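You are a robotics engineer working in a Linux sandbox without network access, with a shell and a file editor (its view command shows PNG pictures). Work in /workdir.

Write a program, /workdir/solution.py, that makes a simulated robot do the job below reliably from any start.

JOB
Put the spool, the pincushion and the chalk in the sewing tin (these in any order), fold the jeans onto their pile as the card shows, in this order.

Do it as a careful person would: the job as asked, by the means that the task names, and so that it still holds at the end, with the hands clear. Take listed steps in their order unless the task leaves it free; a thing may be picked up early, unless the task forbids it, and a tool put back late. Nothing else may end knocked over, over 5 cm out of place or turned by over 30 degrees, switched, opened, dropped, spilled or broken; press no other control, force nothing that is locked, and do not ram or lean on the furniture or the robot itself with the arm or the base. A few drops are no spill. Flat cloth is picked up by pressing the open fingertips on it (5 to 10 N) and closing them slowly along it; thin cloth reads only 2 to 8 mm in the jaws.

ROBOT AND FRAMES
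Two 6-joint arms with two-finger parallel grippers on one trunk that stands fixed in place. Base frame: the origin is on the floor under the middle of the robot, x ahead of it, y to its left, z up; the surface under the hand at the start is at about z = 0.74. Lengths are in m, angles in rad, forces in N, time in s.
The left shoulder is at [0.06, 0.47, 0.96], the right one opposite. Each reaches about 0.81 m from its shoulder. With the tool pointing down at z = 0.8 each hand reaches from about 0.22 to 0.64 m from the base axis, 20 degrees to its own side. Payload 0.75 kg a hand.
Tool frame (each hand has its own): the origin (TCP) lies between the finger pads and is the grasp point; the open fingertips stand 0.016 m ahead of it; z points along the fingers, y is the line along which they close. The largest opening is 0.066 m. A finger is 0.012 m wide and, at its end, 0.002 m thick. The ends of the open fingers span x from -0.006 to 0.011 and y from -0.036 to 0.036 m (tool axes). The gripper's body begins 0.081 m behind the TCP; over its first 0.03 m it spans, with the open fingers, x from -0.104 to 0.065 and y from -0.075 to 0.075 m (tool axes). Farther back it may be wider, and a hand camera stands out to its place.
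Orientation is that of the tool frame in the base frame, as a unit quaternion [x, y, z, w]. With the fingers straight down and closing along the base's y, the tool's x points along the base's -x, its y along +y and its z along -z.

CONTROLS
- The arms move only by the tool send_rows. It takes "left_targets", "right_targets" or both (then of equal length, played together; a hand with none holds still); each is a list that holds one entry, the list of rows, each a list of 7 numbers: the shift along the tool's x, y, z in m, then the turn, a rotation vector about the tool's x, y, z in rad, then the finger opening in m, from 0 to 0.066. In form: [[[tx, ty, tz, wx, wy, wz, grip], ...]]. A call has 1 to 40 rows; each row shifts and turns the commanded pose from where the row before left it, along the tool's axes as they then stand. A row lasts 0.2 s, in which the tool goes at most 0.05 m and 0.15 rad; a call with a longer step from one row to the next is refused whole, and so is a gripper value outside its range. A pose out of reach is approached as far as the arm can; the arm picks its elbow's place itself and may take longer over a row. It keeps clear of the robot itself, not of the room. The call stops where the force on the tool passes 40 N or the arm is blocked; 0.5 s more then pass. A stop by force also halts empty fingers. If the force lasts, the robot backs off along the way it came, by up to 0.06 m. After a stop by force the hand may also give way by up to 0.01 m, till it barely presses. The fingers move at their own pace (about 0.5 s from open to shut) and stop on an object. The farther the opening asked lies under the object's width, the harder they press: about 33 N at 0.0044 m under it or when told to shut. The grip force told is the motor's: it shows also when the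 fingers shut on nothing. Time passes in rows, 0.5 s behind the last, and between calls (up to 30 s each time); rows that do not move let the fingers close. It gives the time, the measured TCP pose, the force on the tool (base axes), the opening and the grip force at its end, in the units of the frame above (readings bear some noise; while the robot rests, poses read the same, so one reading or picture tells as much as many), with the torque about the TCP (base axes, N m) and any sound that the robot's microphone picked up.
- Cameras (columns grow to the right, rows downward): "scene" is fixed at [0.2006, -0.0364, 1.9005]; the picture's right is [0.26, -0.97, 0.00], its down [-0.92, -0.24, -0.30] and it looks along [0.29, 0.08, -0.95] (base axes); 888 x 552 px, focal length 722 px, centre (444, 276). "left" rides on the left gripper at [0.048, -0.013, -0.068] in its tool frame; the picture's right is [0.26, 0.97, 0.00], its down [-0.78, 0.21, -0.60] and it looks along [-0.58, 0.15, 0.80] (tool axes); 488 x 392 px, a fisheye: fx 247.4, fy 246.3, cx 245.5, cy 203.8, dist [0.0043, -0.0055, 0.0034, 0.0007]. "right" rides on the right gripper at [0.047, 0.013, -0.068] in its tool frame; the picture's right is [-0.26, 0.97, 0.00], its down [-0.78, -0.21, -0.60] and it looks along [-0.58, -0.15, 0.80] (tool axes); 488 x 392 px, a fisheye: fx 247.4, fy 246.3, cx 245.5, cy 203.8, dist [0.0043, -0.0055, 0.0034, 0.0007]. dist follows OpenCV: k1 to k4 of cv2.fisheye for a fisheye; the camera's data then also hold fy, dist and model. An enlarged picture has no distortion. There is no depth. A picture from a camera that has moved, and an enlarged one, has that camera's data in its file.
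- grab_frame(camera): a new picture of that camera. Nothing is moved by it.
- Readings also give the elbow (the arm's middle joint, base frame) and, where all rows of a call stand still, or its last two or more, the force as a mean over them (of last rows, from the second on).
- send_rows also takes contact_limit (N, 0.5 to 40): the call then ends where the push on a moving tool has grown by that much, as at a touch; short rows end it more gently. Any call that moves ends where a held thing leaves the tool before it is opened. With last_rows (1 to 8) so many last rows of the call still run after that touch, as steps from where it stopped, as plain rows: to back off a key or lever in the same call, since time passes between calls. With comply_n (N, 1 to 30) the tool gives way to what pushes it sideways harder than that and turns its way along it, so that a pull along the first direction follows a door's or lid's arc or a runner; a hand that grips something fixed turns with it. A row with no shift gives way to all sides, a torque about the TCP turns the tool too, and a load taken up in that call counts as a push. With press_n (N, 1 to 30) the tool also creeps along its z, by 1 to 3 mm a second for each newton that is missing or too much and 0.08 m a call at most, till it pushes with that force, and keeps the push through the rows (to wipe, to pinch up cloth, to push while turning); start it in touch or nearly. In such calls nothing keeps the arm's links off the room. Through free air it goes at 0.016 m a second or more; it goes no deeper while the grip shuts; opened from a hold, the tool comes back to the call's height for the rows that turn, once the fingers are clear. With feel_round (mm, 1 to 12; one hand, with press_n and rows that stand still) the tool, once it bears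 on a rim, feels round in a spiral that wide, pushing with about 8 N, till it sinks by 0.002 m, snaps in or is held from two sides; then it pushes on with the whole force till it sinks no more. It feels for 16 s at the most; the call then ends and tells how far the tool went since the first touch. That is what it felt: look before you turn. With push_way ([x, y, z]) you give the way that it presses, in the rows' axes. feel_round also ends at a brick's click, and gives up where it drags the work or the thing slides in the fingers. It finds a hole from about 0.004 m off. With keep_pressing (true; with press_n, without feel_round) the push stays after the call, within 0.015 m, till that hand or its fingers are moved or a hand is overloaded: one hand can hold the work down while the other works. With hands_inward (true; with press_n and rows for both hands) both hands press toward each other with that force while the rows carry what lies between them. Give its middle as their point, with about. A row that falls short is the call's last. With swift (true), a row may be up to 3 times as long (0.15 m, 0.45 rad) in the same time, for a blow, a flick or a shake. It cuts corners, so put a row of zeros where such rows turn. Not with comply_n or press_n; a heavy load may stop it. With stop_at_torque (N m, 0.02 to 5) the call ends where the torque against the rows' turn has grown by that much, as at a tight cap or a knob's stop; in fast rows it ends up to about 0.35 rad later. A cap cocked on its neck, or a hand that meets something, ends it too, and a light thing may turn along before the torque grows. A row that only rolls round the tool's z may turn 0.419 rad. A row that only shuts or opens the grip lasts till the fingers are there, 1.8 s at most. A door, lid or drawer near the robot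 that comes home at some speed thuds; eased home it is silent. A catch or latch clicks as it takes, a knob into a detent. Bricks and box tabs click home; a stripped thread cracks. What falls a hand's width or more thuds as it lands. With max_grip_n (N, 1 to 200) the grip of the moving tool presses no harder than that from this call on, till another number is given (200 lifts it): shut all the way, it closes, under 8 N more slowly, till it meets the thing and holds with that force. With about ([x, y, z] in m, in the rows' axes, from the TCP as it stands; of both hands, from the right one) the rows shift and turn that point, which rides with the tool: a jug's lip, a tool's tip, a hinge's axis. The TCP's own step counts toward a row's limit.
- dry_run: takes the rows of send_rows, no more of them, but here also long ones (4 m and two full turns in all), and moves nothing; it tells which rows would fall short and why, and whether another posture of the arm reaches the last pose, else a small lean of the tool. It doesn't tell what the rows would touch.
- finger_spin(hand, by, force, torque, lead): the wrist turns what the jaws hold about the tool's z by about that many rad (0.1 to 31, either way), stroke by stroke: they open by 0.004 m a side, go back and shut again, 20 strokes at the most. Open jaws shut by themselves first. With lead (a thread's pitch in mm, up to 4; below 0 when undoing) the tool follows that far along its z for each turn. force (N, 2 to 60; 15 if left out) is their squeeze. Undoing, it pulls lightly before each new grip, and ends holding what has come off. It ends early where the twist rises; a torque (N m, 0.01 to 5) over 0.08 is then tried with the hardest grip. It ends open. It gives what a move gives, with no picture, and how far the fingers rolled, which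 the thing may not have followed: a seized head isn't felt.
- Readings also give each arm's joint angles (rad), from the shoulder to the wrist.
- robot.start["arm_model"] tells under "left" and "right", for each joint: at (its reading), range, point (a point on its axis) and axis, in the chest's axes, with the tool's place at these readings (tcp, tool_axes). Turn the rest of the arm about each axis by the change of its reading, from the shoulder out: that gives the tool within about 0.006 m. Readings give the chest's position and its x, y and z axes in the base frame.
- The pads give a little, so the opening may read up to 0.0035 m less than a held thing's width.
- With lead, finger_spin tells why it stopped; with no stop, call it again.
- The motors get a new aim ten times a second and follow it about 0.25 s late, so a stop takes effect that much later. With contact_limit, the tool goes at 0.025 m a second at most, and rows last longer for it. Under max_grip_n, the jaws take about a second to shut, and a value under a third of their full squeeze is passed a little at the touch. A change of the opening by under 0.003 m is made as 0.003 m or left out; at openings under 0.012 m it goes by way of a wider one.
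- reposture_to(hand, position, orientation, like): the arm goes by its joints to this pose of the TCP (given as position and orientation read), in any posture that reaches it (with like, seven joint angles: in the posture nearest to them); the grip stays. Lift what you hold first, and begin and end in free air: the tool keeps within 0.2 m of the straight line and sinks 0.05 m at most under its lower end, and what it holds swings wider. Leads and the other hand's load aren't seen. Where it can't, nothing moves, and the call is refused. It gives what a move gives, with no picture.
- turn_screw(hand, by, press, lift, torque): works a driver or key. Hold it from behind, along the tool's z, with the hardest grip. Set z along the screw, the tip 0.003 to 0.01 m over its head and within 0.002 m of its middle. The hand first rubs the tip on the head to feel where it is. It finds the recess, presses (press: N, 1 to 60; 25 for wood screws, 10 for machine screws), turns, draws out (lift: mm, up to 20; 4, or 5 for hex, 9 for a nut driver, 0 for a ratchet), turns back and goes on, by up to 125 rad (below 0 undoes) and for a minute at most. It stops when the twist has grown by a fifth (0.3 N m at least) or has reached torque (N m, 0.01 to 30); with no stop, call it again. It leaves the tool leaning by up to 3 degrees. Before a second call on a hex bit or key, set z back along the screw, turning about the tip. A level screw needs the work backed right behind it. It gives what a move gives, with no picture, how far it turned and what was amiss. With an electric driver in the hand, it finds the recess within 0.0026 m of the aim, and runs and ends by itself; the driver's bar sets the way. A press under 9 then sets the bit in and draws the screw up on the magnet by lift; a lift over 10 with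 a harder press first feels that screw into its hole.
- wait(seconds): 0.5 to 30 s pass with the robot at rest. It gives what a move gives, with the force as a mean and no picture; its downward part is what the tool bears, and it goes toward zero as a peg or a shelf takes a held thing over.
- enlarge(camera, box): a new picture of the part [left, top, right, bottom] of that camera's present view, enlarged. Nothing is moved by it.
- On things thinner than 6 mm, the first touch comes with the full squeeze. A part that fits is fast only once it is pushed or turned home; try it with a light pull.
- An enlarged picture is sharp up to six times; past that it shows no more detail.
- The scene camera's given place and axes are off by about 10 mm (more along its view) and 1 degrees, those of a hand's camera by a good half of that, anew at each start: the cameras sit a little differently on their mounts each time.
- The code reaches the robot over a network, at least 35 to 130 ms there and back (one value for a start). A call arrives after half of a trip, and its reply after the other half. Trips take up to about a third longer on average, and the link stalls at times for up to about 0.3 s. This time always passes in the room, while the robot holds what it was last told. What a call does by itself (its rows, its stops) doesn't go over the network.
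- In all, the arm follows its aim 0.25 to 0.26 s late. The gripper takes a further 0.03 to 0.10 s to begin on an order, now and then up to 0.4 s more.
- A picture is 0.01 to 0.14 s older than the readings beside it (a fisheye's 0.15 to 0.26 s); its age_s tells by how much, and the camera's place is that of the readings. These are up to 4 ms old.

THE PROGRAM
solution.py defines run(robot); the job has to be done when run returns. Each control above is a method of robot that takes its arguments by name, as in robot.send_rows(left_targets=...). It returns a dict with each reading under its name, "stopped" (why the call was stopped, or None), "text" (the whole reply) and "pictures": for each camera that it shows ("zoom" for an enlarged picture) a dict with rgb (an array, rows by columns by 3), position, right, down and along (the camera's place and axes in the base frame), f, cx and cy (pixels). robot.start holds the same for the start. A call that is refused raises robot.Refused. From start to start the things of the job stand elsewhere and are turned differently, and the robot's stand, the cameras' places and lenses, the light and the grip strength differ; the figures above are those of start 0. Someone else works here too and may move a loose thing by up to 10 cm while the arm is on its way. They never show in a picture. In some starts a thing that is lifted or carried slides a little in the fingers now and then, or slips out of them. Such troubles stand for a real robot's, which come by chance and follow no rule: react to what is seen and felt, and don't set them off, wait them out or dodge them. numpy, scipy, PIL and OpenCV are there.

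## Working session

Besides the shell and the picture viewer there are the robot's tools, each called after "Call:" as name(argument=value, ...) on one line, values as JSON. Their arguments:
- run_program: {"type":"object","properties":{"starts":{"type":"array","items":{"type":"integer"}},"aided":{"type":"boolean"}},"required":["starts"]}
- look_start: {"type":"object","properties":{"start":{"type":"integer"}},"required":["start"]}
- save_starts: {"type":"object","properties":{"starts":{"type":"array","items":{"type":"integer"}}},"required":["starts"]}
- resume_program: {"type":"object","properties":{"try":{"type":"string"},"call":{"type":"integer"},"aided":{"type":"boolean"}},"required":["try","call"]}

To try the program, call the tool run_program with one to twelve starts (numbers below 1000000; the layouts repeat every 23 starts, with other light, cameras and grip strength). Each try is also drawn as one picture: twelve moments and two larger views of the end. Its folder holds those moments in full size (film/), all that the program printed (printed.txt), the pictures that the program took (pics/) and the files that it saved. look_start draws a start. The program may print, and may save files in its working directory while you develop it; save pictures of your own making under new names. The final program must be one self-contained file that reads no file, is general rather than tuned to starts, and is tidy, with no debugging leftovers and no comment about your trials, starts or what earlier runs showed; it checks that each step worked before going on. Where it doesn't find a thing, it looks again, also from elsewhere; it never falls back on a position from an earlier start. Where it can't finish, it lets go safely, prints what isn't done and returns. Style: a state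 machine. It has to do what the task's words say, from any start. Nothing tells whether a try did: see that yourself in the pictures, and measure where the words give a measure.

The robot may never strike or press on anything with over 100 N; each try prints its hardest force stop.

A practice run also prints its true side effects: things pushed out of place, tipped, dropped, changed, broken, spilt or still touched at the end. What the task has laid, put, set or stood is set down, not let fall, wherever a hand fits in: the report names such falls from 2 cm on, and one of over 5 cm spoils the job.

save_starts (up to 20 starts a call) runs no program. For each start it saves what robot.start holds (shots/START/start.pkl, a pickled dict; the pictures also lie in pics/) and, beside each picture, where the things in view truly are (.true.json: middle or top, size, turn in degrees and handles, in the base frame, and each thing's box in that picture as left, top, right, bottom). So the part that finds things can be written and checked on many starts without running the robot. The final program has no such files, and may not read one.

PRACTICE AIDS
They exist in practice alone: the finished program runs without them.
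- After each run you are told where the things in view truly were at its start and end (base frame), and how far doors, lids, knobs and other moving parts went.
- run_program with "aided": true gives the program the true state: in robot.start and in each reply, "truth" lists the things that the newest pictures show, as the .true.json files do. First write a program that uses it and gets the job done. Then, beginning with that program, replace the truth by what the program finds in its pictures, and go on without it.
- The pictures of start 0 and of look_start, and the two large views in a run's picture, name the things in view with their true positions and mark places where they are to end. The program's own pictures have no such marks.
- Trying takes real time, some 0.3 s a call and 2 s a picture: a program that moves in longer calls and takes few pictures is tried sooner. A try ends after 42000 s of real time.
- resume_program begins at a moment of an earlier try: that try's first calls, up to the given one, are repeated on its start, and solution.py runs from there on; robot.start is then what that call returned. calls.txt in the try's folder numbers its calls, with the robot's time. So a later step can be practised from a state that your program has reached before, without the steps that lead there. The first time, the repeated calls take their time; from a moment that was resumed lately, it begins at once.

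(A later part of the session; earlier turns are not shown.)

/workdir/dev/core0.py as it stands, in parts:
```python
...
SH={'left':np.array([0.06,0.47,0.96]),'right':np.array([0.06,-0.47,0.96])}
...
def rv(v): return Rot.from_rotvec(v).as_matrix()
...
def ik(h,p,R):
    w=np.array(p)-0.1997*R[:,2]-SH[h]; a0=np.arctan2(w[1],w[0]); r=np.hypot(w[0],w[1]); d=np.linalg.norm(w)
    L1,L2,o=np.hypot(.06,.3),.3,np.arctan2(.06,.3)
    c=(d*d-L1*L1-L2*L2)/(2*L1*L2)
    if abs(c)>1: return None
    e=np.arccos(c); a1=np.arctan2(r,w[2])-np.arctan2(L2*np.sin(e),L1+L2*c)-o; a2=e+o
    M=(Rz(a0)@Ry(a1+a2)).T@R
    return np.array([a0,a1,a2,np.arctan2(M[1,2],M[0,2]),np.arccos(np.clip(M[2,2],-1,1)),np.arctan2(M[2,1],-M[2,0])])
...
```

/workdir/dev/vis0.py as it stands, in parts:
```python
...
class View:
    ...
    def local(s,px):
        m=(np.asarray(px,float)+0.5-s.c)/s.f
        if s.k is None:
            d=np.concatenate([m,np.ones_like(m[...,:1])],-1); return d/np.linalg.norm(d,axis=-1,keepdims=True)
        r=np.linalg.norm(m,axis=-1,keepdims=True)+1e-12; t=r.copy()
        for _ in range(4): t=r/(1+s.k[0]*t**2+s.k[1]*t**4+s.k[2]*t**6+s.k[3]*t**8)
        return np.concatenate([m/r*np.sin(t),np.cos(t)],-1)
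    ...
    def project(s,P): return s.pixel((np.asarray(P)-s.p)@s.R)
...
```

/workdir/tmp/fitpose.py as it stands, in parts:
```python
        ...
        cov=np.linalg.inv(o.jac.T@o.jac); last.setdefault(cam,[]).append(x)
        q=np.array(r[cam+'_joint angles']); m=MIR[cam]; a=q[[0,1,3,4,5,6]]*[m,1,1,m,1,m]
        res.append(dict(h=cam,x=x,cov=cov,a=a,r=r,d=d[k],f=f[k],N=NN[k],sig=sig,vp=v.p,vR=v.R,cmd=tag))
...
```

View /workdir/tmp/t.png

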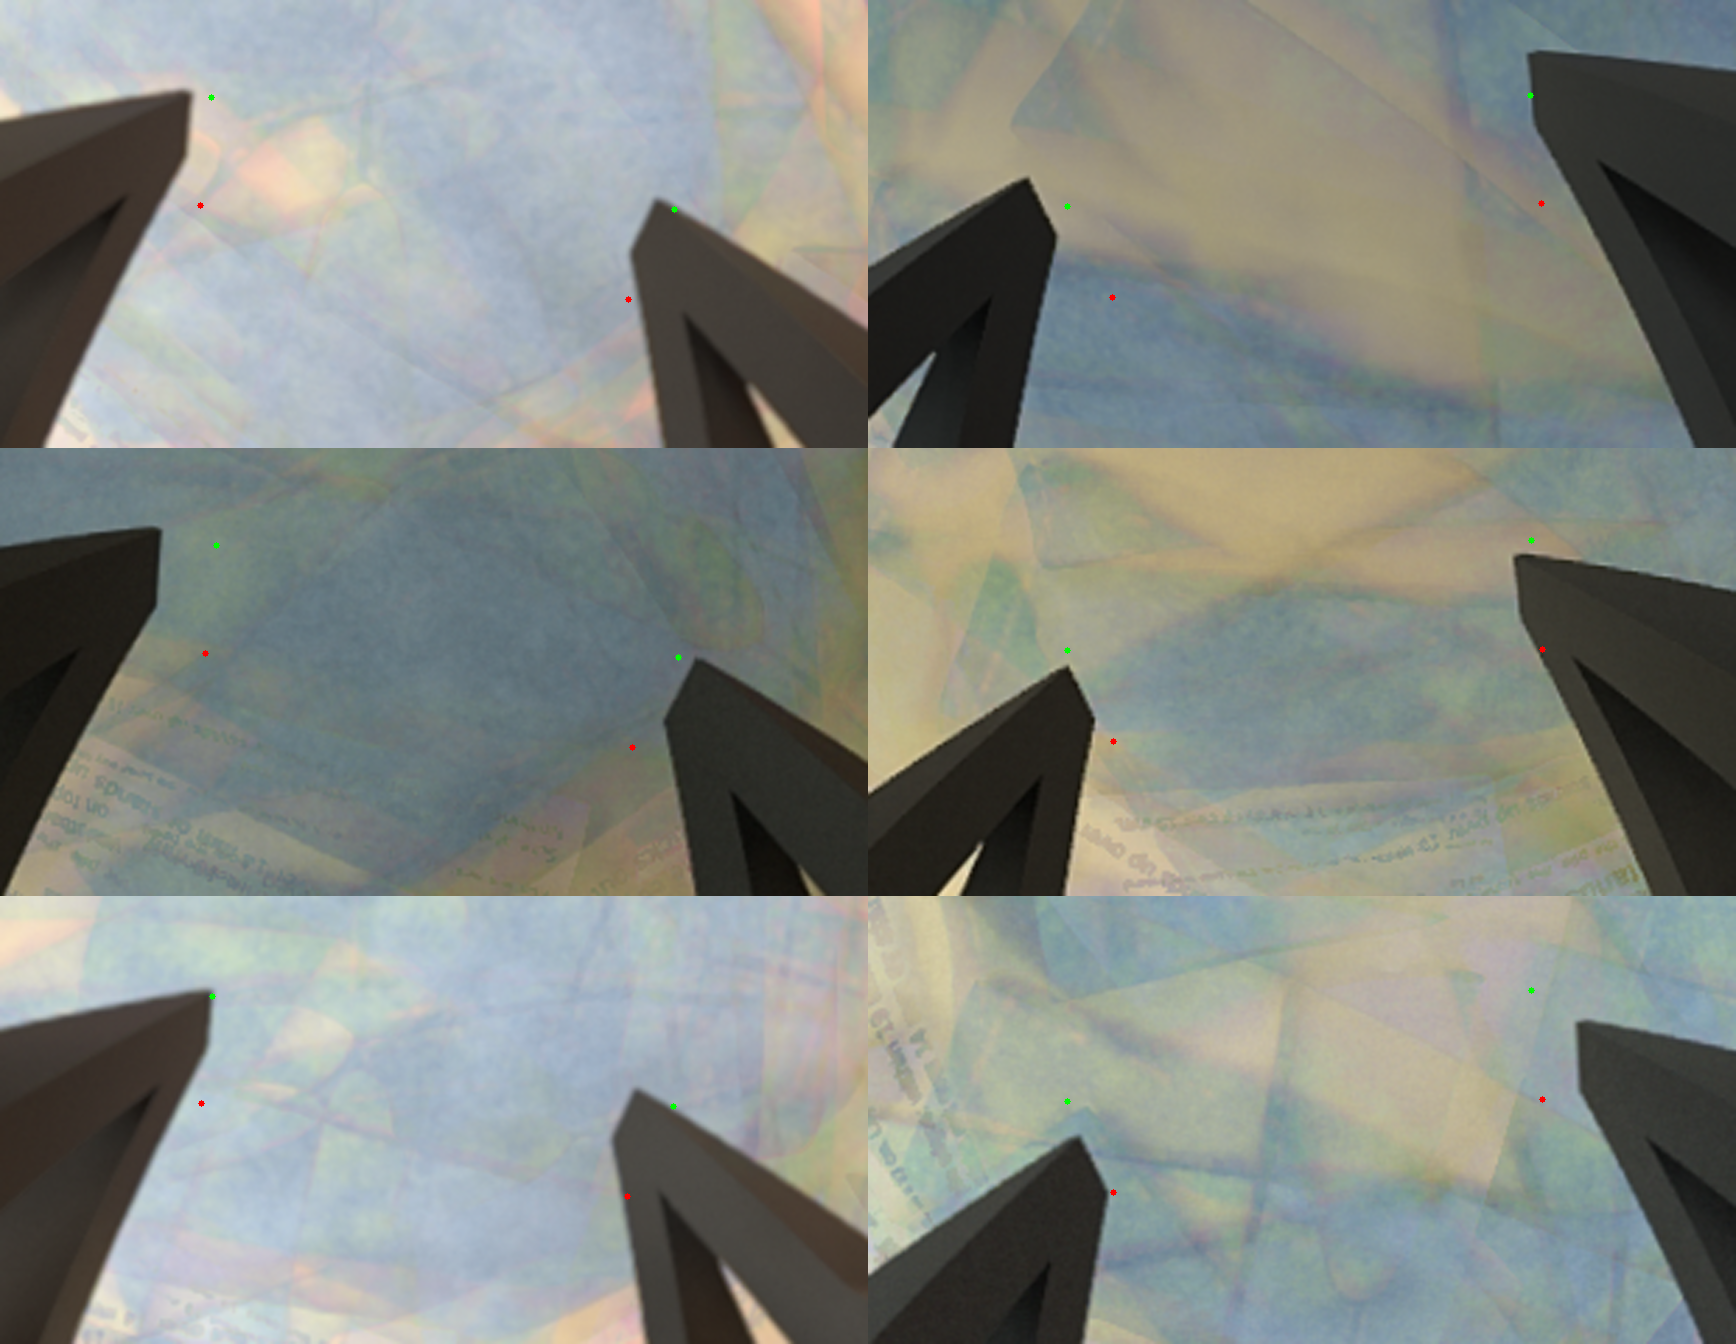

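```bash
cd /workdir; cat > tmp/trail.py <<'E'
import pickle
exec(open('dev/core0.py').read())
import matplotlib
E
cat > tmp/trail.py <<'E'
import pickle
exec(open('dev/core0.py').read())
from scipy.optimize import least_squares
out=pickle.load(open('tmp/poses.pkl','rb'))
for n,res in out.items():
    s=pickle.load(open(f'shots/{n}/start.pkl','rb'))
    for h in SH:
        E=[e for e in res if e['h']==h]
        p0=np.array(s[h+'_position']);R0=Rot.from_quat(s[h+'_orientation']).as_matrix()
        A=np.array([ik(h,np.array(e['r'][h+'_position']),Rot.from_quat(e['r'][h+'_orientation']).as_matrix()) for e in E])
        def errs(x):
            Q=rv(x[3:6]); C=[ik(h,p0+x[:3]+Q@(e['cmd'][0]-p0),Q@e['cmd'][1]) for e in E]
            C=np.array([c if c is not None else a for c,a in zip(C,A)])
            D=[]
            for i in range(1,len(E)):
                pa,Ra=E[i-1]['cmd'];pb,Rb=E[i]['cmd']; w=Rot.from_matrix(Ra.T@Rb).as_rotvec()
                path=np.array([ik(h,pa+(pb-pa)*t,Ra@rv(w*t)) for t in np.linspace(0,1,20)])
                D.append(path)
            return (A-C)[1:],np.array(D),A[1:]
        _,D,_=errs(np.zeros(6))
        def model(x):
            e,_,a=(None,None,None)
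            Q=rv(x[3:6]); C=[ik(h,p0+x[:3]+Q@(e_['cmd'][0]-p0),Q@e_['cmd'][1]) for e_ in E]
            C=np.array([c if c is not None else a for c,a in zip(C,A)])
            st=np.zeros(6); pr=[]
            for path in D:
                dl=x[6:12].copy()
                for d in np.diff(path,axis=0): st=np.clip(st-d,-abs(dl),abs(dl))
                pr.append(st.copy())
            a=A[1:]; g=np.zeros_like(a); fa=np.sin(a[:,1]+a[:,2]); g[:,1]=x[12]*(np.sin(a[:,1]+.2)+fa); g[:,2]=x[13]*fa; g[:,4]=x[14]*np.sin(a[:,1]+a[:,2]+a[:,4])
            return (A-C)[1:]-np.array(pr)-g
        o=least_squares(lambda x:np.r_[model(x).ravel()/0.003,x[:3]/.005,x[3:6]/.02],np.r_[np.zeros(6),np.full(6,.005),0,0,0],loss='soft_l1')
        print(n,h[0],'init',np.round(o.x[:3]*1000,1),np.round(np.degrees(o.x[3:6]),1),'fric',np.round(abs(o.x[6:12])*1000,1),'grav',np.round(o.x[12:]*1000,1),'res',np.round(model(o.x).std(0)*1000,1))
E
python3 tmp/trail.py
```

```text
0 l init [ 1.9 -0.2  5.5] [-0.1 -1.  -0.2] fric [ 1.  13.5  8.2  3.6  6.3  4.5] grav [10.6  8.  -0.2] res [ 2.3  7.6 11.9  3.1  5.7  5.3]
0 r init [-0.6 -0.9  5. ] [-0.4 -0.6 -0.1] fric [ 0.5 11.1  4.5  2.5  4.8  3.1] grav [ 13.6   0.7 -13.3] res [2.6 5.1 9.6 1.9 4.4 2.5]
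1 l init [0.6 0.6 5.6] [-0.4 -0.7 -0. ] fric [ 0.  12.3  7.4  2.3  2.7  3.6] grav [12.6  3.8 15.8] res [4.1 4.3 6.1 2.  3.5 3.5]
1 r init [0.9 0.2 6.5] [-0.7 -0.8  0. ] fric [ 1.3 11.3  5.6  4.2  3.6  2.4] grav [  9.5   4.3 -12. ] res [3.  5.2 7.9 3.6 6.5 4.7]
3 l init [ 0.3 -0.2  5.3] [-0.2 -0.8  0.1] fric [ 1.8 11.6  5.2  3.3  5.6  4.9] grav [11.   1.9  4.3] res [ 3.6  7.2 15.4  2.5 10.6  4.7]
3 r init [0.9 2.5 8.6] [ 1.1 -0.8  0.2] fric [ 1.3 12.4 10.4  2.4  4.2  2.8] grav [ 8.1 12.9  9.6] res [3.1 4.9 6.2 1.5 6.3 4.4]
8 l init [-0.4  1.6  3.9] [ 0.9 -0.2  0.2] fric [ 1.  12.3  7.3  3.3  1.5  3.9] grav [ 8.7  8.6 15.8] res [3.1 4.2 5.2 2.5 4.1 3.1]
8 r init [ 3.7 -0.5  5.9] [-0.2 -1.   0.2] fric [ 1.8 12.8  9.3  3.7  5.1  4.4] grav [10.2 10.9 -3.3] res [3.1 4.8 8.6 3.2 4.6 5.1]
```

```bash
cd /workdir; cat > tmp/tips2.py <<'E'
import sys; sys.path.insert(0,'dev')
from vis0 import *
import pickle
np.set_printoptions(precision=4,suppress=True)
res={}
info=[]
for n in range(40):
    s=pickle.load(open(f'shots/{n}/start.pkl','rb'))
    for h in('left','right'):
        pic=s['pictures'][h]; v=View(pic); R=Rot.from_quat(s[h+'_orientation']).as_matrix(); p=np.array(s[h+'_position'])
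        info.append(np.r_[pic['f'],pic['cx'],pic['cy'],pic['rgb'].shape[:2],pic['dist'][0],np.abs(R.T@(v.p-p)),np.abs(R.T@v.R[:,2]),s[h+'_gripper_width']])
        g=pic['rgb'].astype(float).mean(2)
        for y in(-0.0335,0.0335):
            u=v.project(p+R@[0.011,y,0.016]); u2=v.project(p+R@[0.005,y*1.25,-0.012])
            d=u-v.project(p+R@[0.004,y*1.15,0.004]); d/=np.linalg.norm(d)
            x0,y0=int(u[0])-45,int(u[1])-45; w=g[y0:y0+90,x0:x0+90]
            lo=g[int(u2[1])-3:int(u2[1])+4,int(u2[0])-3:int(u2[0])+4].mean(); hi=np.percentile(w,70)
            lab,k=ndi.label(w<(lo+hi)/2); 
            if k==0: continue
            m=lab==np.argmax(np.bincount(lab.ravel())[1:])+1; yy,xx=np.nonzero(m); sc=xx*d[0]+yy*d[1]; t=sc>sc.max()-0.8
            q=np.array([xx[t].mean()+x0,yy[t].mean()+y0]); ray=R.T@v.R@v.local(q); c=R.T@(v.p-p); P=c+ray*(0.016-c[2])/ray[2]
            if np.linalg.norm(q-u)<38: res.setdefault((h,y),[]).append(P[:2])
for k,a in res.items(): a=np.array(a); print(k,len(a),np.median(a,0),a.mean(0),a.std(0))
info=np.array(info); print(info.min(0),info.max(0))
E
python3 tmp/tips2.py
```

```text
('left', -0.0335) 39 [ 0.0079 -0.0339] [ 0.008  -0.0345] [0.0041 0.004 ]
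('left', 0.0335) 19 [0.0114 0.0314] [0.0105 0.0321] [0.0056 0.0056]
('right', -0.0335) 38 [ 0.0067 -0.0331] [ 0.0071 -0.0328] [0.0038 0.0042]
('right', 0.0335) 34 [0.0076 0.0346] [0.008 0.035] [0.004  0.0036]
[247.4    245.5    203.8    392.     488.       0.0043   0.0445   0.0116
   0.064    0.5751   0.1505   0.8004   0.0659] [247.4    245.5    203.8    392.     488.       0.0043   0.0485   0.0136
   0.0682   0.5791   0.1565   0.8041   0.0661]
```

```bash
cd /workdir; cat > dev/p1_base.py <<'E'
"""Stow the sewing things in their tin, then fold the jeans onto their pile.

The job runs as a state machine (see Job). The arms first calibrate themselves on the outline of
the spread jeans; from then on all places are in the frame that this calibration gives, in metres.
"""
import cv2
import numpy as np
from scipy import ndimage
from scipy.optimize import least_squares
from scipy.spatial.transform import Rotation

# ---------------------------------------------------------------- the robot and the things

SIDES = ("left", "right")
OUTWARD = {"left": 1.0, "right": -1.0}
TABLE = 0.74
OPEN = 0.066
TIP = np.array([0.0025, 0.0, 0.016])         # middle between the fingertips, in the tool frame
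TIP_CORNERS = np.array([[0.008, -0.0338, 0.016], [0.008, 0.0338, 0.016]])
UPPER_ARM, FOREARM, HAND = np.array([0.06, 0.0, 0.3]), 0.3, 0.1997
UP = np.array([0.0, 0.0, 1.0])

# One half of the spread jeans: u across from the centre line, v along from the hems.
HALF = np.array([
    (0.0, 0.4765), (0.0105, 0.4695), (0.0185, 0.4565), (0.023, 0.4315), (0.0315, 0.3855),
    (0.039, 0.3435), (0.0485, 0.29), (0.0575, 0.224), (0.0665, 0.15), (0.0745, 0.085),
    (0.0825, 0.0), (0.188, 0.0), (0.187, 0.05), (0.1835, 0.115), (0.1795, 0.2), (0.178, 0.255),
    (0.1795, 0.32), (0.182, 0.37), (0.1825, 0.4565), (0.1785, 0.4665), (0.1685, 0.48),
    (0.1685, 0.4955), (0.1585, 0.5395), (0.152, 0.5595), (0.138, 0.5935), (0.127, 0.614),
    (0.125, 0.6255), (0.1255, 0.644), (0.0, 0.644)])
SPREAD = np.vstack([HALF, HALF[-2:0:-1] * [-1, 1]])
LENGTH = 0.644
CLOTH_MIDDLE, CLOTH_EDGE_RADIUS = TABLE + 0.0045, 0.0035


class Failed(Exception):
    """A step that did not work and cannot be made good."""


# ---------------------------------------------------------------- geometry

def turn(vector):
    return cv2.Rodrigues(np.asarray(vector, float))[0]


def turn_between(a, b):
    """The rotation vector, in the axes of a, that takes a to b."""
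    return Rotation.from_matrix(a.T @ b).as_rotvec()


def about_y(angle):
    c, s = np.cos(angle), np.sin(angle)
    return np.array([[c, 0, s], [0, 1, 0], [-s, 0, c]])


def about_z(angle):
    c, s = np.cos(angle), np.sin(angle)
    return np.array([[c, -s, 0], [s, c, 0], [0, 0, 1]])


def unit(vector):
    return vector / (np.linalg.norm(vector, axis=-1, keepdims=True) + 1e-12)


def heading(vector):
    return float(np.degrees(np.arctan2(vector[1], vector[0])))


def direction(degrees):
    return np.array([np.cos(np.radians(degrees)), np.sin(np.radians(degrees))])


def wrap(degrees, period=360.0):
    return (degrees + period / 2) % period - period / 2


def at_height(xy, z):
    xy = np.asarray(xy, float)[..., :2]
    return np.concatenate([xy, np.full_like(xy[..., :1], z)], -1)


def leaning(lean, toward):
    x, y = direction(toward)
    return turn(np.radians(lean) * np.array([y, -x, 0.0]))


def pointing_down(yaw=0.0, lean=0.0, toward=0.0):
    """Tool axes with the camera looking along `yaw` and the fingers leaning along `toward`."""
    return leaning(lean, toward) @ about_z(np.radians(yaw)) @ np.diag([-1.0, 1.0, -1.0])


class Frame:
    """Flat coordinates on the table: an origin and the heading of the first axis."""

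    def __init__(self, origin, yaw):
        self.origin, self.yaw = np.array(origin[:2], float), float(yaw)
        self.axes = about_z(np.radians(yaw))[:2, :2]

    def out(self, local):
        return np.asarray(local, float) @ self.axes.T + self.origin

    def into(self, world):
        return (np.asarray(world, float)[..., :2] - self.origin) @ self.axes


def nearest_on_outline(outline, points, normals):
    """Foot, outward normal and distance of the nearest side that faces the same way as each point."""
    sides = np.roll(outline, -1, 0) - outline
    facing = unit(sides[:, ::-1] * [1, -1])
    share = np.clip(((points[:, None] - outline) * sides).sum(-1) / (sides ** 2).sum(1), 0, 1)
    feet = outline + share[..., None] * sides
    distance = np.linalg.norm(points[:, None] - feet, axis=-1) + (normals @ facing.T < 0.6)
    side, index = distance.argmin(1), np.arange(len(points))
    return feet[index, side], facing[side], distance[index, side]


# ---------------------------------------------------------------- pictures

class View:
    """A picture with its lens and its place."""

    def __init__(self, picture):
        self.rgb = np.asarray(picture["rgb"])
        self.place = np.array(picture["position"], float)
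        u, _, vt = np.linalg.svd(np.array([picture[k] for k in ("right", "down", "along")], float).T)
        self.axes = u @ vt
        self.focal = np.array([picture["f"], picture.get("fy", picture["f"])], float)
        self.centre = np.array([picture["cx"], picture["cy"]], float) - 0.5
        self.fisheye = picture["dist"] if picture.get("model") == "fisheye" else None
        self.smooth = cv2.GaussianBlur(self.rgb.astype(np.float32), (0, 0), 0.8)
        red, _, blue = np.moveaxis(self.smooth, -1, 0)
        self.blueness = (blue - red) / (blue + red + 30)
        self.light = self.smooth.mean(-1)
        self.clear = np.ones(self.light.shape, bool)
        self.joints = None

    def _stretch(self, angle):
        return 1 + sum(k * angle ** (2 * i + 2) for i, k in enumerate(self.fisheye))

    def rays(self, pixels):
        """Unit rays in the camera's own axes."""
        flat = (np.asarray(pixels, float) - self.centre) / self.focal
        if self.fisheye is None:
            return unit(np.concatenate([flat, np.ones_like(flat[..., :1])], -1))
        radius = angle = np.linalg.norm(flat, axis=-1, keepdims=True) + 1e-12
        for _ in range(3):
            angle = radius / self._stretch(angle)
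        return np.concatenate([flat / radius * np.sin(angle), np.cos(angle)], -1)

    def pixels(self, rays):
        if self.fisheye is None:
            return rays[..., :2] / np.maximum(rays[..., 2:], 1e-3) * self.focal + self.centre
        radius = np.linalg.norm(rays[..., :2], axis=-1, keepdims=True) + 1e-12
        angle = np.minimum(np.arctan2(radius, rays[..., 2:]), 1.6)
        return rays[..., :2] / radius * angle * self._stretch(angle) * self.focal + self.centre

    def project(self, points):
        return self.pixels((np.asarray(points, float) - self.place) @ self.axes)

    def onto(self, pixels, z):
        """Where the pixels' rays meet the level z."""
        return meet_level(self.place, self.rays(pixels) @ self.axes.T, z)

    def sample(self, image, pixels, outside=0.0):
        where = [pixels[..., 1], pixels[..., 0]]
        return ndimage.map_coordinates(np.asarray(image, np.float32), where, order=1, cval=outside)

    def cloth_edges(self, count=260):
        """Pixels where denim meets the bare table, and the way out of the denim at each."""
        contours = cv2.findContours((self.blueness > 0).astype(np.uint8), cv2.RETR_LIST,
                                    cv2.CHAIN_APPROX_NONE)[0]
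        pixels = np.concatenate([np.zeros((0, 2))] + [c[::2, 0] for c in contours if len(c) > 40])
        slope_y, slope_x = np.gradient(cv2.GaussianBlur(self.blueness, (0, 0), 1.5))
        normals = -unit(np.stack([self.sample(slope_x, pixels), self.sample(slope_y, pixels)], -1))
        across = pixels[:, None] + np.arange(-5, 5.1, 0.5)[:, None] * normals[:, None]
        profile = self.sample(self.blueness, across)
        inner, outer = profile[:, :3].mean(1), profile[:, -3:].mean(1)
        good = (inner > 0.04) & (outer < -0.04) & (inner - outer > 0.12)
        good &= self.sample(self.light * self.clear, across).min(1, initial=255) > 35
        share = np.clip((profile - outer[:, None]) / (inner - outer + 1e-6)[:, None], 0, 1)
        pixels = pixels + (share.sum(1) * 0.5 - 5.25)[:, None] * normals
        keep = np.flatnonzero(good)[::max(1, round(good.sum() / count))]
        return pixels[keep], normals[keep]


def meet_level(place, rays, z):
    return place[:2] + rays[..., :2] * (z - place[2]) / np.minimum(rays[..., 2:], -1e-3)


class Edges:
    """The denim's edges in one view, kept as rays so that the view's place can be refined."""

    def __init__(self, view, count=260):
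        pixels, normals = view.cloth_edges(count)
        self.view = view
        self.rays = view.rays(pixels)
        self.beside = view.rays(pixels + 2 * normals[:, ::-1] * [1, -1])

    def on_level(self, place, axes, z):
        """Points, outward normals, the outline's bulge seen at this slant, and the error expected."""
        rays = self.rays @ axes.T
        points = meet_level(place, rays, z)
        normals = unit(meet_level(place, self.beside @ axes.T, z) - points)[:, ::-1] * [1, -1]
        steep = np.maximum(-rays[:, 2], 0.05)
        slant = np.abs((normals * rays[:, :2]).sum(1)) / steep
        bulge = CLOTH_EDGE_RADIUS * (np.hypot(1, slant) - 1)
        pixel = (place[2] - z) / steep / self.view.focal[0]
        error = 0.0005 + 0.7 * pixel * np.hypot(1, slant) + 0.001 * slant + (steep < 0.33)
        return points - normals * bulge[:, None], normals, error


# ---------------------------------------------------------------- an arm and its calibration

class Arm:
    """Kinematics of one arm: as its motors read it, and as it truly stands."""

    # joint offsets, base shift, base tilt, tool shift, camera shift, camera turn
    SPREAD_OF_ERRORS = np.repeat([0.025, 0.003, 0.005, 0.003, 0.004, 0.009], [6, 3, 2, 3, 3, 3])

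    def __init__(self, side, start):
        self.side = side
        self.shoulder = np.array([0.06, 0.47 * OUTWARD[side], 0.96])
        self.errors = np.zeros(len(self.SPREAD_OF_ERRORS))
        self.grip = OPEN
        self.fingers = None
        place, axes = self.forward(self.joints(start))
        view = View(start["pictures"][side])
        self.mount = axes.T @ (view.place - place), axes.T @ view.axes

    def joints(self, reply):
        mirror = -OUTWARD[self.side]
        return np.array(reply[self.side + "_joint angles"])[[0, 1, 3, 4, 5, 6]] * [mirror, 1, 1, mirror, 1, mirror]

    def forward(self, joints):
        axes = about_z(joints[0]) @ about_y(joints[1])
        place = self.shoulder + axes @ UPPER_ARM
        axes = axes @ about_y(joints[2])
        place = place + FOREARM * axes[:, 2]
        axes = axes @ about_z(joints[3]) @ about_y(joints[4]) @ about_z(joints[5])
        return place + HAND * axes[:, 2], axes

    def inverse(self, place, axes):
        wrist = place - HAND * axes[:, 2] - self.shoulder
        upper, crook = np.linalg.norm(UPPER_ARM), np.arctan2(UPPER_ARM[0], UPPER_ARM[2])
        bend = np.arccos(np.clip((wrist @ wrist - upper ** 2 - FOREARM ** 2) / (2 * upper * FOREARM), -1, 1))
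        swing = np.arctan2(wrist[1], wrist[0])
        raise_ = (np.arctan2(np.hypot(*wrist[:2]), wrist[2]) - crook
                  - np.arctan2(FOREARM * np.sin(bend), upper + FOREARM * np.cos(bend)))
        rest = (about_z(swing) @ about_y(raise_ + bend + crook)).T @ axes
        return np.array([swing, raise_, bend + crook, np.arctan2(rest[1, 2], rest[0, 2]),
                         np.arccos(np.clip(rest[2, 2], -1, 1)), np.arctan2(rest[2, 1], -rest[2, 0])])

    def _base(self, errors):
        return turn([errors[9], errors[10], 0.0])

    def tool(self, joints, errors=None):
        """The true pose of the TCP at these readings."""
        errors = self.errors if errors is None else errors
        place, axes = self.forward(joints + errors[:6])
        base = self._base(errors)
        return self.shoulder + errors[6:9] + base @ (place + axes @ errors[11:14] - self.shoulder), base @ axes

    def camera_on_tool(self, errors):
        return self.mount[0] + errors[14:17], turn(errors[17:20]) @ self.mount[1]

    def camera(self, joints, errors=None):
        errors = self.errors if errors is None else errors
        place, axes = self.tool(joints, errors)
        shift, turned = self.camera_on_tool(errors)
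        return place + axes @ shift, axes @ turned

    def readings_for(self, tip, axes):
        """The joint readings at which the fingertips truly have this pose."""
        base = self._base(self.errors)
        place = self.shoulder + base.T @ (tip - axes @ (TIP + self.errors[11:14]) - self.shoulder - self.errors[6:9])
        return self.inverse(place, base.T @ axes) - self.errors[:6]

    def reaches(self, tip, axes):
        joints = self.readings_for(tip, axes)
        return joints[1] < 1.17 and joints[2] > 0.48 and joints[4] < 2.12

    def outward(self, point):
        return heading(np.asarray(point)[:2] - self.shoulder[:2])

    def within_reach(self, tip, axes, most=60):
        """These axes, leaned away from the shoulder by as little as the reach needs."""
        for lean in np.arange(0, most, 1.0):
            leaned = leaning(lean, self.outward(tip)) @ axes
            if self.reaches(tip, leaned):
                return leaned
        raise Failed(f"a place is out of the {self.side} arm's reach")

    def find_fingers(self, views):
        """Mask the open fingers, the dark parts common to all views; give their tips' corners."""
        light = np.median([view.light for view in views], 0)
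        probe = views[0]
        seen = lambda point: probe.pixels((np.asarray(point) - self.mount[0]) @ self.mount[1])
        corners, levels = [], []
        for corner in TIP_CORNERS:
            aim, root = seen(corner), seen([0.005, corner[1] * 1.25, -0.012]).astype(int)
            way = unit(aim - seen([0.004, corner[1] * 1.15, 0.004]))
            left, top = aim.astype(int) - 50
            window = light[top:top + 100, left:left + 100]
            dark = np.percentile(light[root[1] - 12:root[1] + 13, root[0] - 12:root[0] + 13], 60)
            levels.append((min(dark, np.percentile(window, 8) * 1.5 + 10) + np.percentile(window, 70)) / 2)
            labels = ndimage.label(window < levels[-1])[0]
            sizes = np.bincount(labels.ravel())[1:]
            if not len(sizes):
                raise Failed(f"the {self.side} camera does not show its fingers")
            points = np.argwhere(labels == sizes.argmax() + 1)[:, ::-1]
            reach = points @ way
            corners.append(points[reach > reach.max() - 0.8].mean(0) + [left, top])
        self.fingers = ndimage.binary_dilation(ndimage.binary_opening(light < min(levels), iterations=2), iterations=3)
        return probe.rays(np.array(corners))


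def place_outline(outline, points, normals, centres, yaws):
    """Among the given poses, the frame in which the outline lies on most of the edge points."""
    cell, corner = 0.004, outline.min(0) - 0.06
    shape = np.ceil((outline.max(0) + 0.06 - corner) / cell).astype(int)
    grid = corner + cell * (np.indices(shape).reshape(2, -1).T + 0.5)
    fit = np.array([np.clip(1 - nearest_on_outline(outline, grid, np.tile(direction(45 * k), (len(grid), 1)))[2] / 0.03, 0, 1)
                    for k in range(8)]).reshape(8, *shape)
    middle = (outline.min(0) + outline.max(0)) / 2
    best = (-1.0, None)
    for yaw in yaws:
        axes = Frame((0, 0), yaw).axes
        local = normals @ axes
        sector = np.round(np.arctan2(local[:, 1], local[:, 0]) / (np.pi / 4)).astype(int) % 8
        cells = (((points - centres[:, None]) @ axes + middle - corner) / cell).astype(int)
        score = fit[sector, np.clip(cells[..., 0], 0, shape[0] - 1), np.clip(cells[..., 1], 0, shape[1] - 1)].sum(1)
        if score.max() > best[0]:
            best = score.max(), Frame(centres[score.argmax()] - axes @ middle, yaw)
    return best[1]


def solve(misfits, values, associate, gates):
    """Robust Gauss-Newton: `associate` pairs the edges anew within each gate, `misfits` weighs them."""
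    for gate in gates:
        pairs = associate(values, gate)
        base, robust = misfits(values, pairs)
        slopes = np.array([(misfits(values + 1e-5 * step, pairs)[0] - base) / 1e-5 for step in np.eye(len(values))]).T
        change = np.zeros(len(values))
        for _ in range(4):
            weight = np.where(robust, (1 + ((base + slopes @ change) / (gate * 150)) ** 2) ** -0.5, 1.0)
            change = -np.linalg.lstsq(slopes * weight[:, None], base * weight, rcond=None)[0]
        values = values + change
    return values, associate(values, gates[-1])


def pair_edges(edges, place, axes, jeans, gate):
    points, normals, error = edges.on_level(place, axes, CLOTH_MIDDLE)
    feet, facing, distance = nearest_on_outline(SPREAD, jeans.into(points), normals @ jeans.axes)
    near = (distance < gate + 2 * error) & (error < 0.01)
    bulge = points - meet_level(place, edges.rays @ axes.T, CLOTH_MIDDLE)
    return edges.rays[near], (feet - bulge @ jeans.axes)[near], facing[near], 2.5 * error[near]


def edge_misfits(pairs, place, axes, jeans):
    rays, feet, facing, error = pairs
    return ((jeans.into(meet_level(place, rays @ axes.T, CLOTH_MIDDLE)) - feet) * facing).sum(1) / error


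GATES = (0.045, 0.035, 0.025, 0.018, 0.012, 0.008, 0.005, 0.004, 0.003)


def calibrate_arms(arms, views):
    """Fit both arms' errors and the jeans' frame to the views; give the frame and the share that fits."""
    corners = {arm.side: arm.find_fingers(views[arm.side]) for arm in arms}
    for arm in arms:
        for view in views[arm.side]:
            view.clear = ~arm.fingers
    edges = [(k, Edges(view)) for k, arm in enumerate(arms) for view in views[arm.side]]
    seen = [e.on_level(*arms[k].camera(e.view.joints, 0 * arms[k].errors), CLOTH_MIDDLE) for k, e in edges]
    points, normals, error = (np.concatenate(part) for part in zip(*seen))
    sure = np.flatnonzero(error < 0.006)
    if len(sure) < 400:
        return None, 0.0
    sure = sure[::len(sure) // 400]
    centres = np.mgrid[0.28:0.62:0.012, -0.22:0.22:0.012].reshape(2, -1).T
    rough = place_outline(SPREAD, points[sure], normals[sure], centres, np.arange(-30, 31, 3))
    spread = Arm.SPREAD_OF_ERRORS

    def unpack(values):
        return values[:-3].reshape(2, -1), Frame(values[-3:-1], np.degrees(values[-1]))

    def associate(values, gate):
        errors, jeans = unpack(values)
        return [pair_edges(e, *arms[k].camera(e.view.joints, errors[k]), jeans, gate) for k, e in edges]

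    def misfits(values, pairs):
        errors, jeans = unpack(values)
        parts = [edge_misfits(p, *arms[k].camera(e.view.joints, errors[k]), jeans) for (k, e), p in zip(edges, pairs)]
        loose = sum(map(len, parts))
        for arm, error in zip(arms, errors):
            shift, axes = arm.camera_on_tool(error)
            parts += [(unit((TIP_CORNERS - shift) @ axes) - corners[arm.side]).ravel() / 0.004, error / spread]
        parts = np.concatenate(parts)
        return parts, np.arange(len(parts)) < loose

    values = np.r_[np.zeros(2 * len(spread)), rough.origin, np.radians(rough.yaw)]
    values, pairs = solve(misfits, values, associate, GATES)
    errors, jeans = unpack(values)
    shares = []
    for k, arm in enumerate(arms):
        arm.errors = errors[k]
        for view in views[arm.side]:
            view.place, view.axes = arm.camera(view.joints)
        own = [(e, p) for (j, e), p in zip(edges, pairs) if j == k]
        shares.append(sum(len(p[0]) for _, p in own) / max(1, sum(len(e.rays) for e, _ in own)))
    return jeans, min(shares)


def calibrate_scene(view, jeans):
    """The fixed camera's true place and axes, or None if it sees too little of the jeans."""
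    edges = Edges(view, 700)
    pose = lambda values: (view.place + values[:3], turn(values[3:]) @ view.axes)

    def misfits(values, pairs):
        parts = np.r_[edge_misfits(pairs, *pose(values), jeans), values / np.repeat([0.012, 0.018], 3)]
        return parts, np.arange(len(parts)) < len(parts) - 6

    values, pairs = solve(misfits, np.zeros(6), lambda v, gate: pair_edges(edges, *pose(v), jeans, gate), GATES)
    return pose(values) if len(pairs[0]) > 150 else None
E
cat > tmp/testcal.py <<'E'
import sys,pickle,json,time
exec(open('dev/p1_base.py').read())
np.set_printoptions(precision=4,suppress=True,linewidth=150)
for n in (0,1,3,8):
    s=pickle.load(open(f'shots/{n}/start.pkl','rb')); log=pickle.load(open(f'runs/005_start{n}/log.pkl','rb'))
    t=[x for x in json.load(open(f'shots/{n}/pics/000_scene.true.json'))['things'] if x['name']=='blue jeans'][0]
    ref=None
    for sl in (slice(0,22),slice(0,7),slice(7,14),slice(14,21)):
        arms=[Arm(h,s) for h in SIDES]; views={h:[] for h in SIDES}
        for a in arms:
            for tag,cam,r,pic in [l for l in log if l[1]==a.side][sl]:
                v=View(pic); v.joints=a.joints(r); views[a.side].append(v)
        t0=time.time(); J,share=calibrate_arms(arms,views)
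        cs=J.out([[-.188,0],[.188,0],[.1255,.644],[-.1255,.644]])-np.array(t['own_corners'])[:,:2]
        test=[(0,(.57,.3),90),(0,(.33,.3),90),(0,(.38,0.05),0),(1,(.6,-.3),-90),(1,(.3,-.3),-90),(1,(.38,0),0),(1,(.5,-.5),90)]
        if ref is None:
            ref=[]
            for k,p,yaw in test: R=arms[k].within_reach(at_height(p,.745),pointing_down(yaw)); ref.append(arms[k].readings_for(at_height(p,.745),R))
        P=np.array([np.r_[J.into(arms[k].tool(a)[0]),arms[k].tool(a)[0][2],np.degrees(arms[k].tool(a)[1][:2,2])/1000] for (k,_,_),a in zip(test,ref)])
        if sl.stop==22: P0=P; print('  tool shifts',arms[0].errors[11:17]*1000,arms[1].errors[11:17]*1000)
        print(n,'t%.1f'%(time.time()-t0),'share %.2f'%share,'jeans err',np.round(cs.mean(0)*1000,1),np.round(np.abs(cs-cs.mean(0)).max()*1000,1),'max dev',np.round(np.abs(P-P0).max(0)*1000,1))
    v=View(log[0][3]); p=calibrate_scene(v,J); print('  scene',p[0]-v.place,np.degrees(turn_between(v.axes,p[1])))
E
python3 tmp/testcal.py
```

```text
  tool shifts [-0.7935 -0.5992  1.1273 -2.1609  3.3375 -2.1729] [-0.9903  1.4895  0.4544 -9.4549  1.1119  3.6761]
0 t4.3 share 0.84 jeans err [ 1.  -4.3] 2.4 max dev [0. 0. 0. 0. 0.]
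0 t1.9 share 0.92 jeans err [ 0.3 -5.7] 2.0 max dev [2.4 2.3 1.3 0.1 0.1]
0 t1.7 share 0.80 jeans err [ 3.6 -2.8] 2.1 max dev [3.5 2.5 1.  0.3 0.2]
0 t2.3 share 0.77 jeans err [ 2.2 -2.5] 4.0 max dev [1.8 7.8 1.5 0.2 0.2]
  scene [ 0.0087 -0.0016  0.0119] [0.2582 0.4745 1.3774]
  tool shifts [-0.6186  0.6464  0.8874 -8.2133  4.8093  9.3468] [ 0.5585 -0.371   0.7352 -0.162   1.4747 -3.938 ]
1 t6.1 share 0.81 jeans err [-2.7  3.3] 2.9 max dev [0. 0. 0. 0. 0.]
1 t3.6 share 0.80 jeans err [-3.9  4.9] 2.4 max dev [2.4 2.2 1.2 0.1 0.2]
1 t1.5 share 0.80 jeans err [-4.4  2.8] 1.8 max dev [2.6 1.9 0.8 0.2 0.2]
1 t1.7 share 0.83 jeans err [-2.4  4. ] 3.7 max dev [1.6 2.6 1.1 0.1 0.2]
  scene [-0.003  -0.      0.0084] [ 0.598  -0.7847 -0.1023]
  tool shifts [ -1.1559   0.1898  -0.1788   1.7945   1.1361 -10.1022] [-0.5981  0.7128  2.215  -0.6766 -2.6882  5.8486]
3 t5.3 share 0.81 jeans err [-3.   3.2] 4.3 max dev [0. 0. 0. 0. 0.]
3 t2.0 share 0.79 jeans err [-3.7  3.4] 4.2 max dev [0.9 3.  1.2 0.2 0.2]
3 t1.8 share 0.87 jeans err [-2.2  3.7] 4.6 max dev [2.  3.2 2.2 0.2 0.2]
3 t2.0 share 0.75 jeans err [-2.8  2.6] 3.6 max dev [2.4 1.8 1.2 0.1 0.1]
  scene [0.0061 0.0031 0.0093] [ 1.0475 -0.0136 -0.9873]
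  tool shifts [-0.3257  0.3633  0.6307 12.5386 -5.229  -6.3474] [-0.8118  0.0229  0.6021  3.4438  1.6998 -0.4334]
8 t5.1 share 0.72 jeans err [-0.5 -0.6] 0.6 max dev [0. 0. 0. 0. 0.]
8 t1.9 share 0.67 jeans err [-1.2  0.4] 1.9 max dev [1.5 1.6 1.1 0.2 0.1]
8 t1.6 share 0.75 jeans err [-0.4 -2.1] 1.8 max dev [2.3 1.8 1.4 0.1 0.1]
8 t2.0 share 0.73 jeans err [-1.6 -0.2] 1.0 max dev [1.2 0.8 0.9 0.1 0.1]
  scene [0.0011 0.0022 0.0013] [-0.6719 -0.1366  0.6198]
```

```bash
cd /workdir; sed -i 's/\[0.025, 0.003, 0.005, 0.003, 0.004, 0.009\]/[0.025, 0.003, 0.005, 0.003, 0.0055, 0.009]/' dev/p1_base.py
cat > dev/p2_motion.py <<'E'


# ---------------------------------------------------------------- moving and looking

class Body:
    """The robot, moved by the true poses of its fingertips: (tip, axes, opening) for each row."""

    def __init__(self, robot):
        self.robot, self.reply = robot, robot.start
        self.arms = {side: Arm(side, robot.start) for side in SIDES}
        self.scene_pose = None

    def pose(self, side):
        arm = self.arms[side]
        place, axes = arm.tool(arm.joints(self.reply))
        return place + axes @ TIP, axes

    def width(self, side):
        return self.reply[side + "_gripper_width"]

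    def line(self, side, tip=None, axes=None, grip=None, step=0.04, rows=1, start=None):
        """A straight path of at least so many rows, leaned wherever the reach needs it."""
        arm = self.arms[side]
        tip_from, axes_from = self.pose(side) if start is None else start[:2]
        grip_from = arm.grip if start is None else start[2]
        tip = tip_from if tip is None else np.asarray(tip, float)
        grip = grip_from if grip is None else grip
        twist = turn_between(axes_from, axes_from if axes is None else arm.within_reach(tip, axes))
        rows = int(np.ceil(max(rows, np.linalg.norm(tip - tip_from) / step, np.linalg.norm(twist) / 0.135)))
        path = []
        for share in np.arange(1, rows + 1) / rows:
            point = tip_from + share * (tip - tip_from)
            path.append((point, arm.within_reach(point, axes_from @ turn(share * twist)),
                         grip_from + share * (grip - grip_from)))
        return path

    @staticmethod
    def _commanded(arm, joints):
        """The pose that the motors have to be told for the arm to sag onto these readings."""
        forearm = np.sin(joints[1] + joints[2])
        return arm.forward(joints - [0, 0.011 * (np.sin(joints[1] + 0.2) + forearm), 0.006 * forearm, 0, 0, 0])

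    def follow(self, paths, **options):
        """Play the hands' paths together; give the reason if the robot stopped short."""
        count = max(map(len, paths.values()))
        poses, rows = {}, {side: [] for side in paths}
        for side, path in paths.items():
            arm = self.arms[side]
            poses[side] = [(*self._commanded(arm, arm.joints(self.reply)), arm.grip)]
            poses[side] += [(*self._commanded(arm, arm.readings_for(tip, axes)), grip) for tip, axes, grip in path]
            poses[side] += poses[side][-1:] * (count - len(path))
        for k in range(count):
            steps = {side: (p[k + 1][0] - p[k][0], turn_between(p[k][1], p[k + 1][1])) for side, p in poses.items()}
            parts = int(max(max(np.linalg.norm(s) / 0.049, np.linalg.norm(t) / 0.148) for s, t in steps.values())) + 1
            for side, (shift, twist) in steps.items():
                for part in range(parts):
                    axes = poses[side][k][1] @ turn(twist * part / parts)
                    grip = np.clip(poses[side][k + 1][2], 0.0, OPEN)
                    rows[side].append([float(x) for x in (*axes.T @ shift / parts, *twist / parts, grip)])
        for first in range(0, max(map(len, rows.values())), 40):
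            batch = {side + "_targets": [r[first:first + 40]] for side, r in rows.items()}
            self.reply = self.robot.send_rows(**batch, **options)
            for side, r in rows.items():
                self.arms[side].grip = r[first:first + 40][-1][-1]
            if self.reply["stopped"]:
                return self.reply["stopped"]
        return None

    def move(self, goals, step=0.04, **options):
        """Straight moves to {side: (tip, axes, opening)}; None keeps a part as it is."""
        return self.follow({side: self.line(side, *goal, step=step) for side, goal in goals.items()}, **options)

    def look(self, camera):
        view = View(self.robot.grab_frame(camera=camera)["pictures"][camera])
        if camera in self.arms:
            arm = self.arms[camera]
            view.joints = arm.joints(self.reply)
            view.place, view.axes = arm.camera(view.joints)
            if arm.fingers is not None:
                view.clear = ~arm.fingers
        elif self.scene_pose is not None:
            view.place, view.axes = self.scene_pose
        return view

    def look_from(self, goals):
        """Go to the poses, let the arms come to rest and take a picture with each hand."""
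        paths = {side: self.line(side, tip, axes, OPEN, step=0.048) for side, (tip, axes) in goals.items()}
        self.follow({side: path + path[-1:] for side, path in paths.items()})
        return {side: self.look(side) for side in goals}


# Poses for calibrating, for the left hand (mirrored for the right): tip, yaw, lean, lean's heading.
SURVEY = (
    ((0.36, 0.42, 0.99), -5, 0, 0),
    ((0.33, 0.30, 0.98), -45, 15, 150),
    ((0.50, 0.38, 0.91), -100, 5, 0),
    ((0.52, 0.22, 0.90), -135, 22, -20),
    ((0.42, 0.16, 0.88), -70, 25, 20),
    ((0.33, 0.16, 0.97), 0, 20, -110),
    ((0.31, 0.17, 0.86), 15, 8, -60),
    ((0.42, 0.15, 0.90), 75, 12, -60),
    ((0.36, 0.24, 0.97), 20, 10, 200),
)


def survey_pose(side, tip, yaw, lean, toward):
    sign = OUTWARD[side]
    return np.array(tip) * [1, sign, 1], pointing_down(sign * yaw, lean, sign * toward)
E
cat > dev/dbg.py <<'E'


import pickle, time
np.set_printoptions(precision=4, suppress=True, linewidth=170)
LOG = open('log.txt', 'w'); PICS = []
def say(*a): print(*a, file=LOG, flush=True)
class Tap:
    def __init__(s, robot): s.robot = robot; s.start = robot.start; s.Refused = robot.Refused; s.truth = robot.start.get('truth', []); s.t0 = time.time()
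    def __getattr__(s, name):
        def call(**kw):
            r = getattr(s.robot, name)(**kw)
            if 'truth' in r: s.truth = r['truth']
            if name == 'send_rows':
                extra = [k + ':' + str(v)[:140] for k, v in r.items() if 'short' in k or 'sound' in k]
                if r['stopped'] or extra: say('      !', str(r['stopped'])[:150], extra)
            return r
        return call
def show(b, tag, sides=SIDES, J=None):
    for h in sides:
        p, R = b.pose(h); q = p if J is None else np.r_[J.into(p), p[2]]
        say(f"{tag:9s} t={b.reply['clock']:.1f}/{time.time()-b.robot.t0:.0f} {h[0]} {q} z={np.round(R[:,2],2)} F={b.reply[h+'_ft_force']} w={b.width(h)} g={b.reply[h+'_grip_force']}")
def truth(b, tag, J=None):
    for t in b.robot.truth:
        if t['name'] == 'blue jeans':
            c = np.array(t['own_corners'] + [t['neck'], t['centre']])
            if J is not None: c[:, :2] = J.into(c)
            c[:, 2] -= TABLE
            say(f'{tag:9s} JEANS', np.round(c * 1000).astype(int).tolist(), 'top', t['top_z'], 'open', t['lies_open'])
def keep(tag, v):
    PICS.append((tag, dict(rgb=v.rgb, place=v.place, axes=v.axes, focal=v.focal, centre=v.centre, fisheye=v.fisheye, clear=np.packbits(v.clear), joints=v.joints)))
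    return v
def zoom(b, tag, point, size=0.25):
    v = View(b.robot.start['pictures']['scene']) if not hasattr(b, 'sv') else b.sv
    if b.scene_pose is not None: v.place, v.axes = b.scene_pose
    c = v.project(np.array(point, float)); r = size / np.linalg.norm(v.place - point) * v.focal[0]
    box = [int(np.clip(c[0] - r, 0, 850)), int(np.clip(c[1] - r * .62, 0, 520)), int(np.clip(c[0] + r, 30, 888)), int(np.clip(c[1] + r * .62, 30, 552))]
    z = View(b.robot.enlarge(camera='scene', box=box)['pictures']['zoom']); z.place, z.axes = v.place, v.axes
    return keep(tag, z)
def dump(**extra): pickle.dump((PICS, extra), open('pics.pkl', 'wb'))
def variant(robot): return KEYS[tuple(np.round(robot.start['pictures']['scene']['position'], 2))]
def dev_calibrate(b):
    views = {h: [] for h in SIDES}
    b.move({h: (np.r_[b.pose(h)[0][:2], 0.99],) for h in SIDES})
    for pose in SURVEY:
        for h, v in b.look_from({h: survey_pose(h, *pose) for h in SIDES}).items(): views[h].append(v)
    J, share = calibrate_arms(list(b.arms.values()), views)
    b.scene_pose = calibrate_scene(View(b.robot.start['pictures']['scene']), J)
    for h in SIDES:
        for i, v in enumerate(views[h]): keep(f'cal{i}{h[0]}', v)
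    say('calibrated', share, J.origin, J.yaw); truth(b, 'start', J)
    pickle.dump(({h: (a.errors, a.mount, a.fingers) for h, a in b.arms.items()}, J.origin, J.yaw, b.scene_pose), open('cal.pkl', 'wb'))
    return J, views
E
cat > build.py <<'E'
"""usage: build.py exp.py start,start,...  (concatenates the dev parts into solution.py)"""
import sys, pickle, glob, numpy as np
keys={}
for i,n in enumerate(sys.argv[2].split(',')):
    s=pickle.load(open(f'shots/{n}/start.pkl','rb')); keys[tuple(float(x) for x in np.round(s['pictures']['scene']['position'],2))]=i
src=''.join(open(f).read() for f in sorted(glob.glob('dev/p[0-9]*.py')))+open('dev/dbg.py').read()+f'KEYS={keys}\n'+''.join(open('dev/'+f).read() for f in sys.argv[1].split('+'))
compile(src,'solution.py','exec'); open('solution.py','w').write(src)
E
cat > dev/e3.py <<'E'
VAR=[('u',.066,.053,0,0),('u',.066,.053,1,35),('u',.045,.051,1,35),('u',.060,.066,1,35),('u',.05,.038,1,35),('v',.05,.014,0,35),
     ('u',.066,.053,0,35),('u',.066,.053,1,0),('u',.045,.051,1,0),('u',.060,.066,0,35),('u',.05,.038,1,0),('v',.05,.014,0,0)]
def run(robot):
    b=Body(Tap(robot)); kind,w,inner,anchor,endtilt=VAR[variant(robot)]; say(VAR[variant(robot)])
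    try:
        J,_=dev_calibrate(b)
        edge={'left':(0.128,0.618),'right':(0.188,0.02)}
        if kind=='v': edge={'left':(0.137,0.61),'right':(0.187,0.032)}
        c={h:np.array([e[0]-inner+(w/2 if kind=='u' else 0),e[1]]) for h,e in edge.items()}
        R={h:pointing_down(J.yaw+(-90*OUTWARD[h] if kind=='u' else 0)) for h in SIDES}
        W=lambda uv,z: at_height(J.out(uv),z)
        b.move({h:(W(c[h],0.785),R[h],w) for h in SIDES}); show(b,'hover',J=J)
        b.move({h:(W(c[h],0.752),R[h],w) for h in SIDES},step=0.012); show(b,'near',J=J); say('  aim',c)
        b.follow({h:b.line(h,rows=5) for h in SIDES},press_n=6); show(b,'press',J=J)
        for h in SIDES: keep('press'+h[0],b.look(h))
        sh=np.r_[J.axes[:,0]*-(w-0.008)/2*anchor,0]
        paths={h:b.line(h,b.pose(h)[0]+sh,grip=0.0,rows=8) for h in SIDES}
        b.follow({h:p+p[-1:] for h,p in paths.items()},press_n=6); show(b,'pinch',J=J)
        for h in SIDES: keep('pinch'+h[0],b.look(h))
        truth(b,'pinch',J)
        g={h:J.into(b.pose(h)[0]) for h in SIDES}; R={h:b.pose(h)[1] for h in SIDES}
        mat={h:edge[h][0]-inner for h in SIDES}
        def arc(h,t):
            th=np.pi*t; r=g[h][0]+(mat[h]-g[h][0])*t
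            P=W((r*np.cos(th),g[h][1]),0.748+0.014*t+0.9*r*np.sin(th)+0.012*min(1,4*t))
            return P,b.arms[h].within_reach(P,leaning(endtilt*t,J.yaw)@R[h]),0.0
        b.follow({h:[arc(h,t) for t in np.arange(1,9)/16] for h in SIDES}); show(b,'top',J=J)
        zoom(b,'top',W((0,0.32),0.76),0.42); truth(b,'top',J)
        b.follow({h:[arc(h,t) for t in np.arange(9,17)/16] for h in SIDES}); show(b,'down',J=J)
        b.move({h:(arc(h,1)[0]-[0,0,0.014],) for h in SIDES},step=0.01); show(b,'down2',J=J)
        for h in SIDES: keep('down'+h[0],b.look(h))
        zoom(b,'down',W((0,0.32),0.76),0.42); truth(b,'down',J)
        paths={}
        for h in SIDES:
            p,Rr=b.pose(h); paths[h]=b.line(h,p+np.r_[J.axes[:,0]*-0.02,0.004+0.02*np.sin(np.radians(endtilt))],grip=0.045,rows=4)
            paths[h]+=b.line(h,paths[h][-1][0]+np.r_[J.axes[:,0]*-0.015,0.05],rows=3,start=paths[h][-1])
        b.follow(paths); show(b,'open',J=J)
        vs=b.look_from({'left':(W((-0.10,0.72),0.97),pointing_down(-90,8,90)),'right':(W((-0.12,-0.05),0.97),pointing_down(90,8,-90))})
        for h in SIDES: keep('end'+h[0],vs[h])
        zoom(b,'end',W((0,0.32),0.76),0.42); truth(b,'end',J)
    finally:
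        dump(J=(J.origin,J.yaw))
E
python3 build.py e3.py 13,18,12,17,5,19,21,22,36,35,28,20
```

```text
(no output)
```

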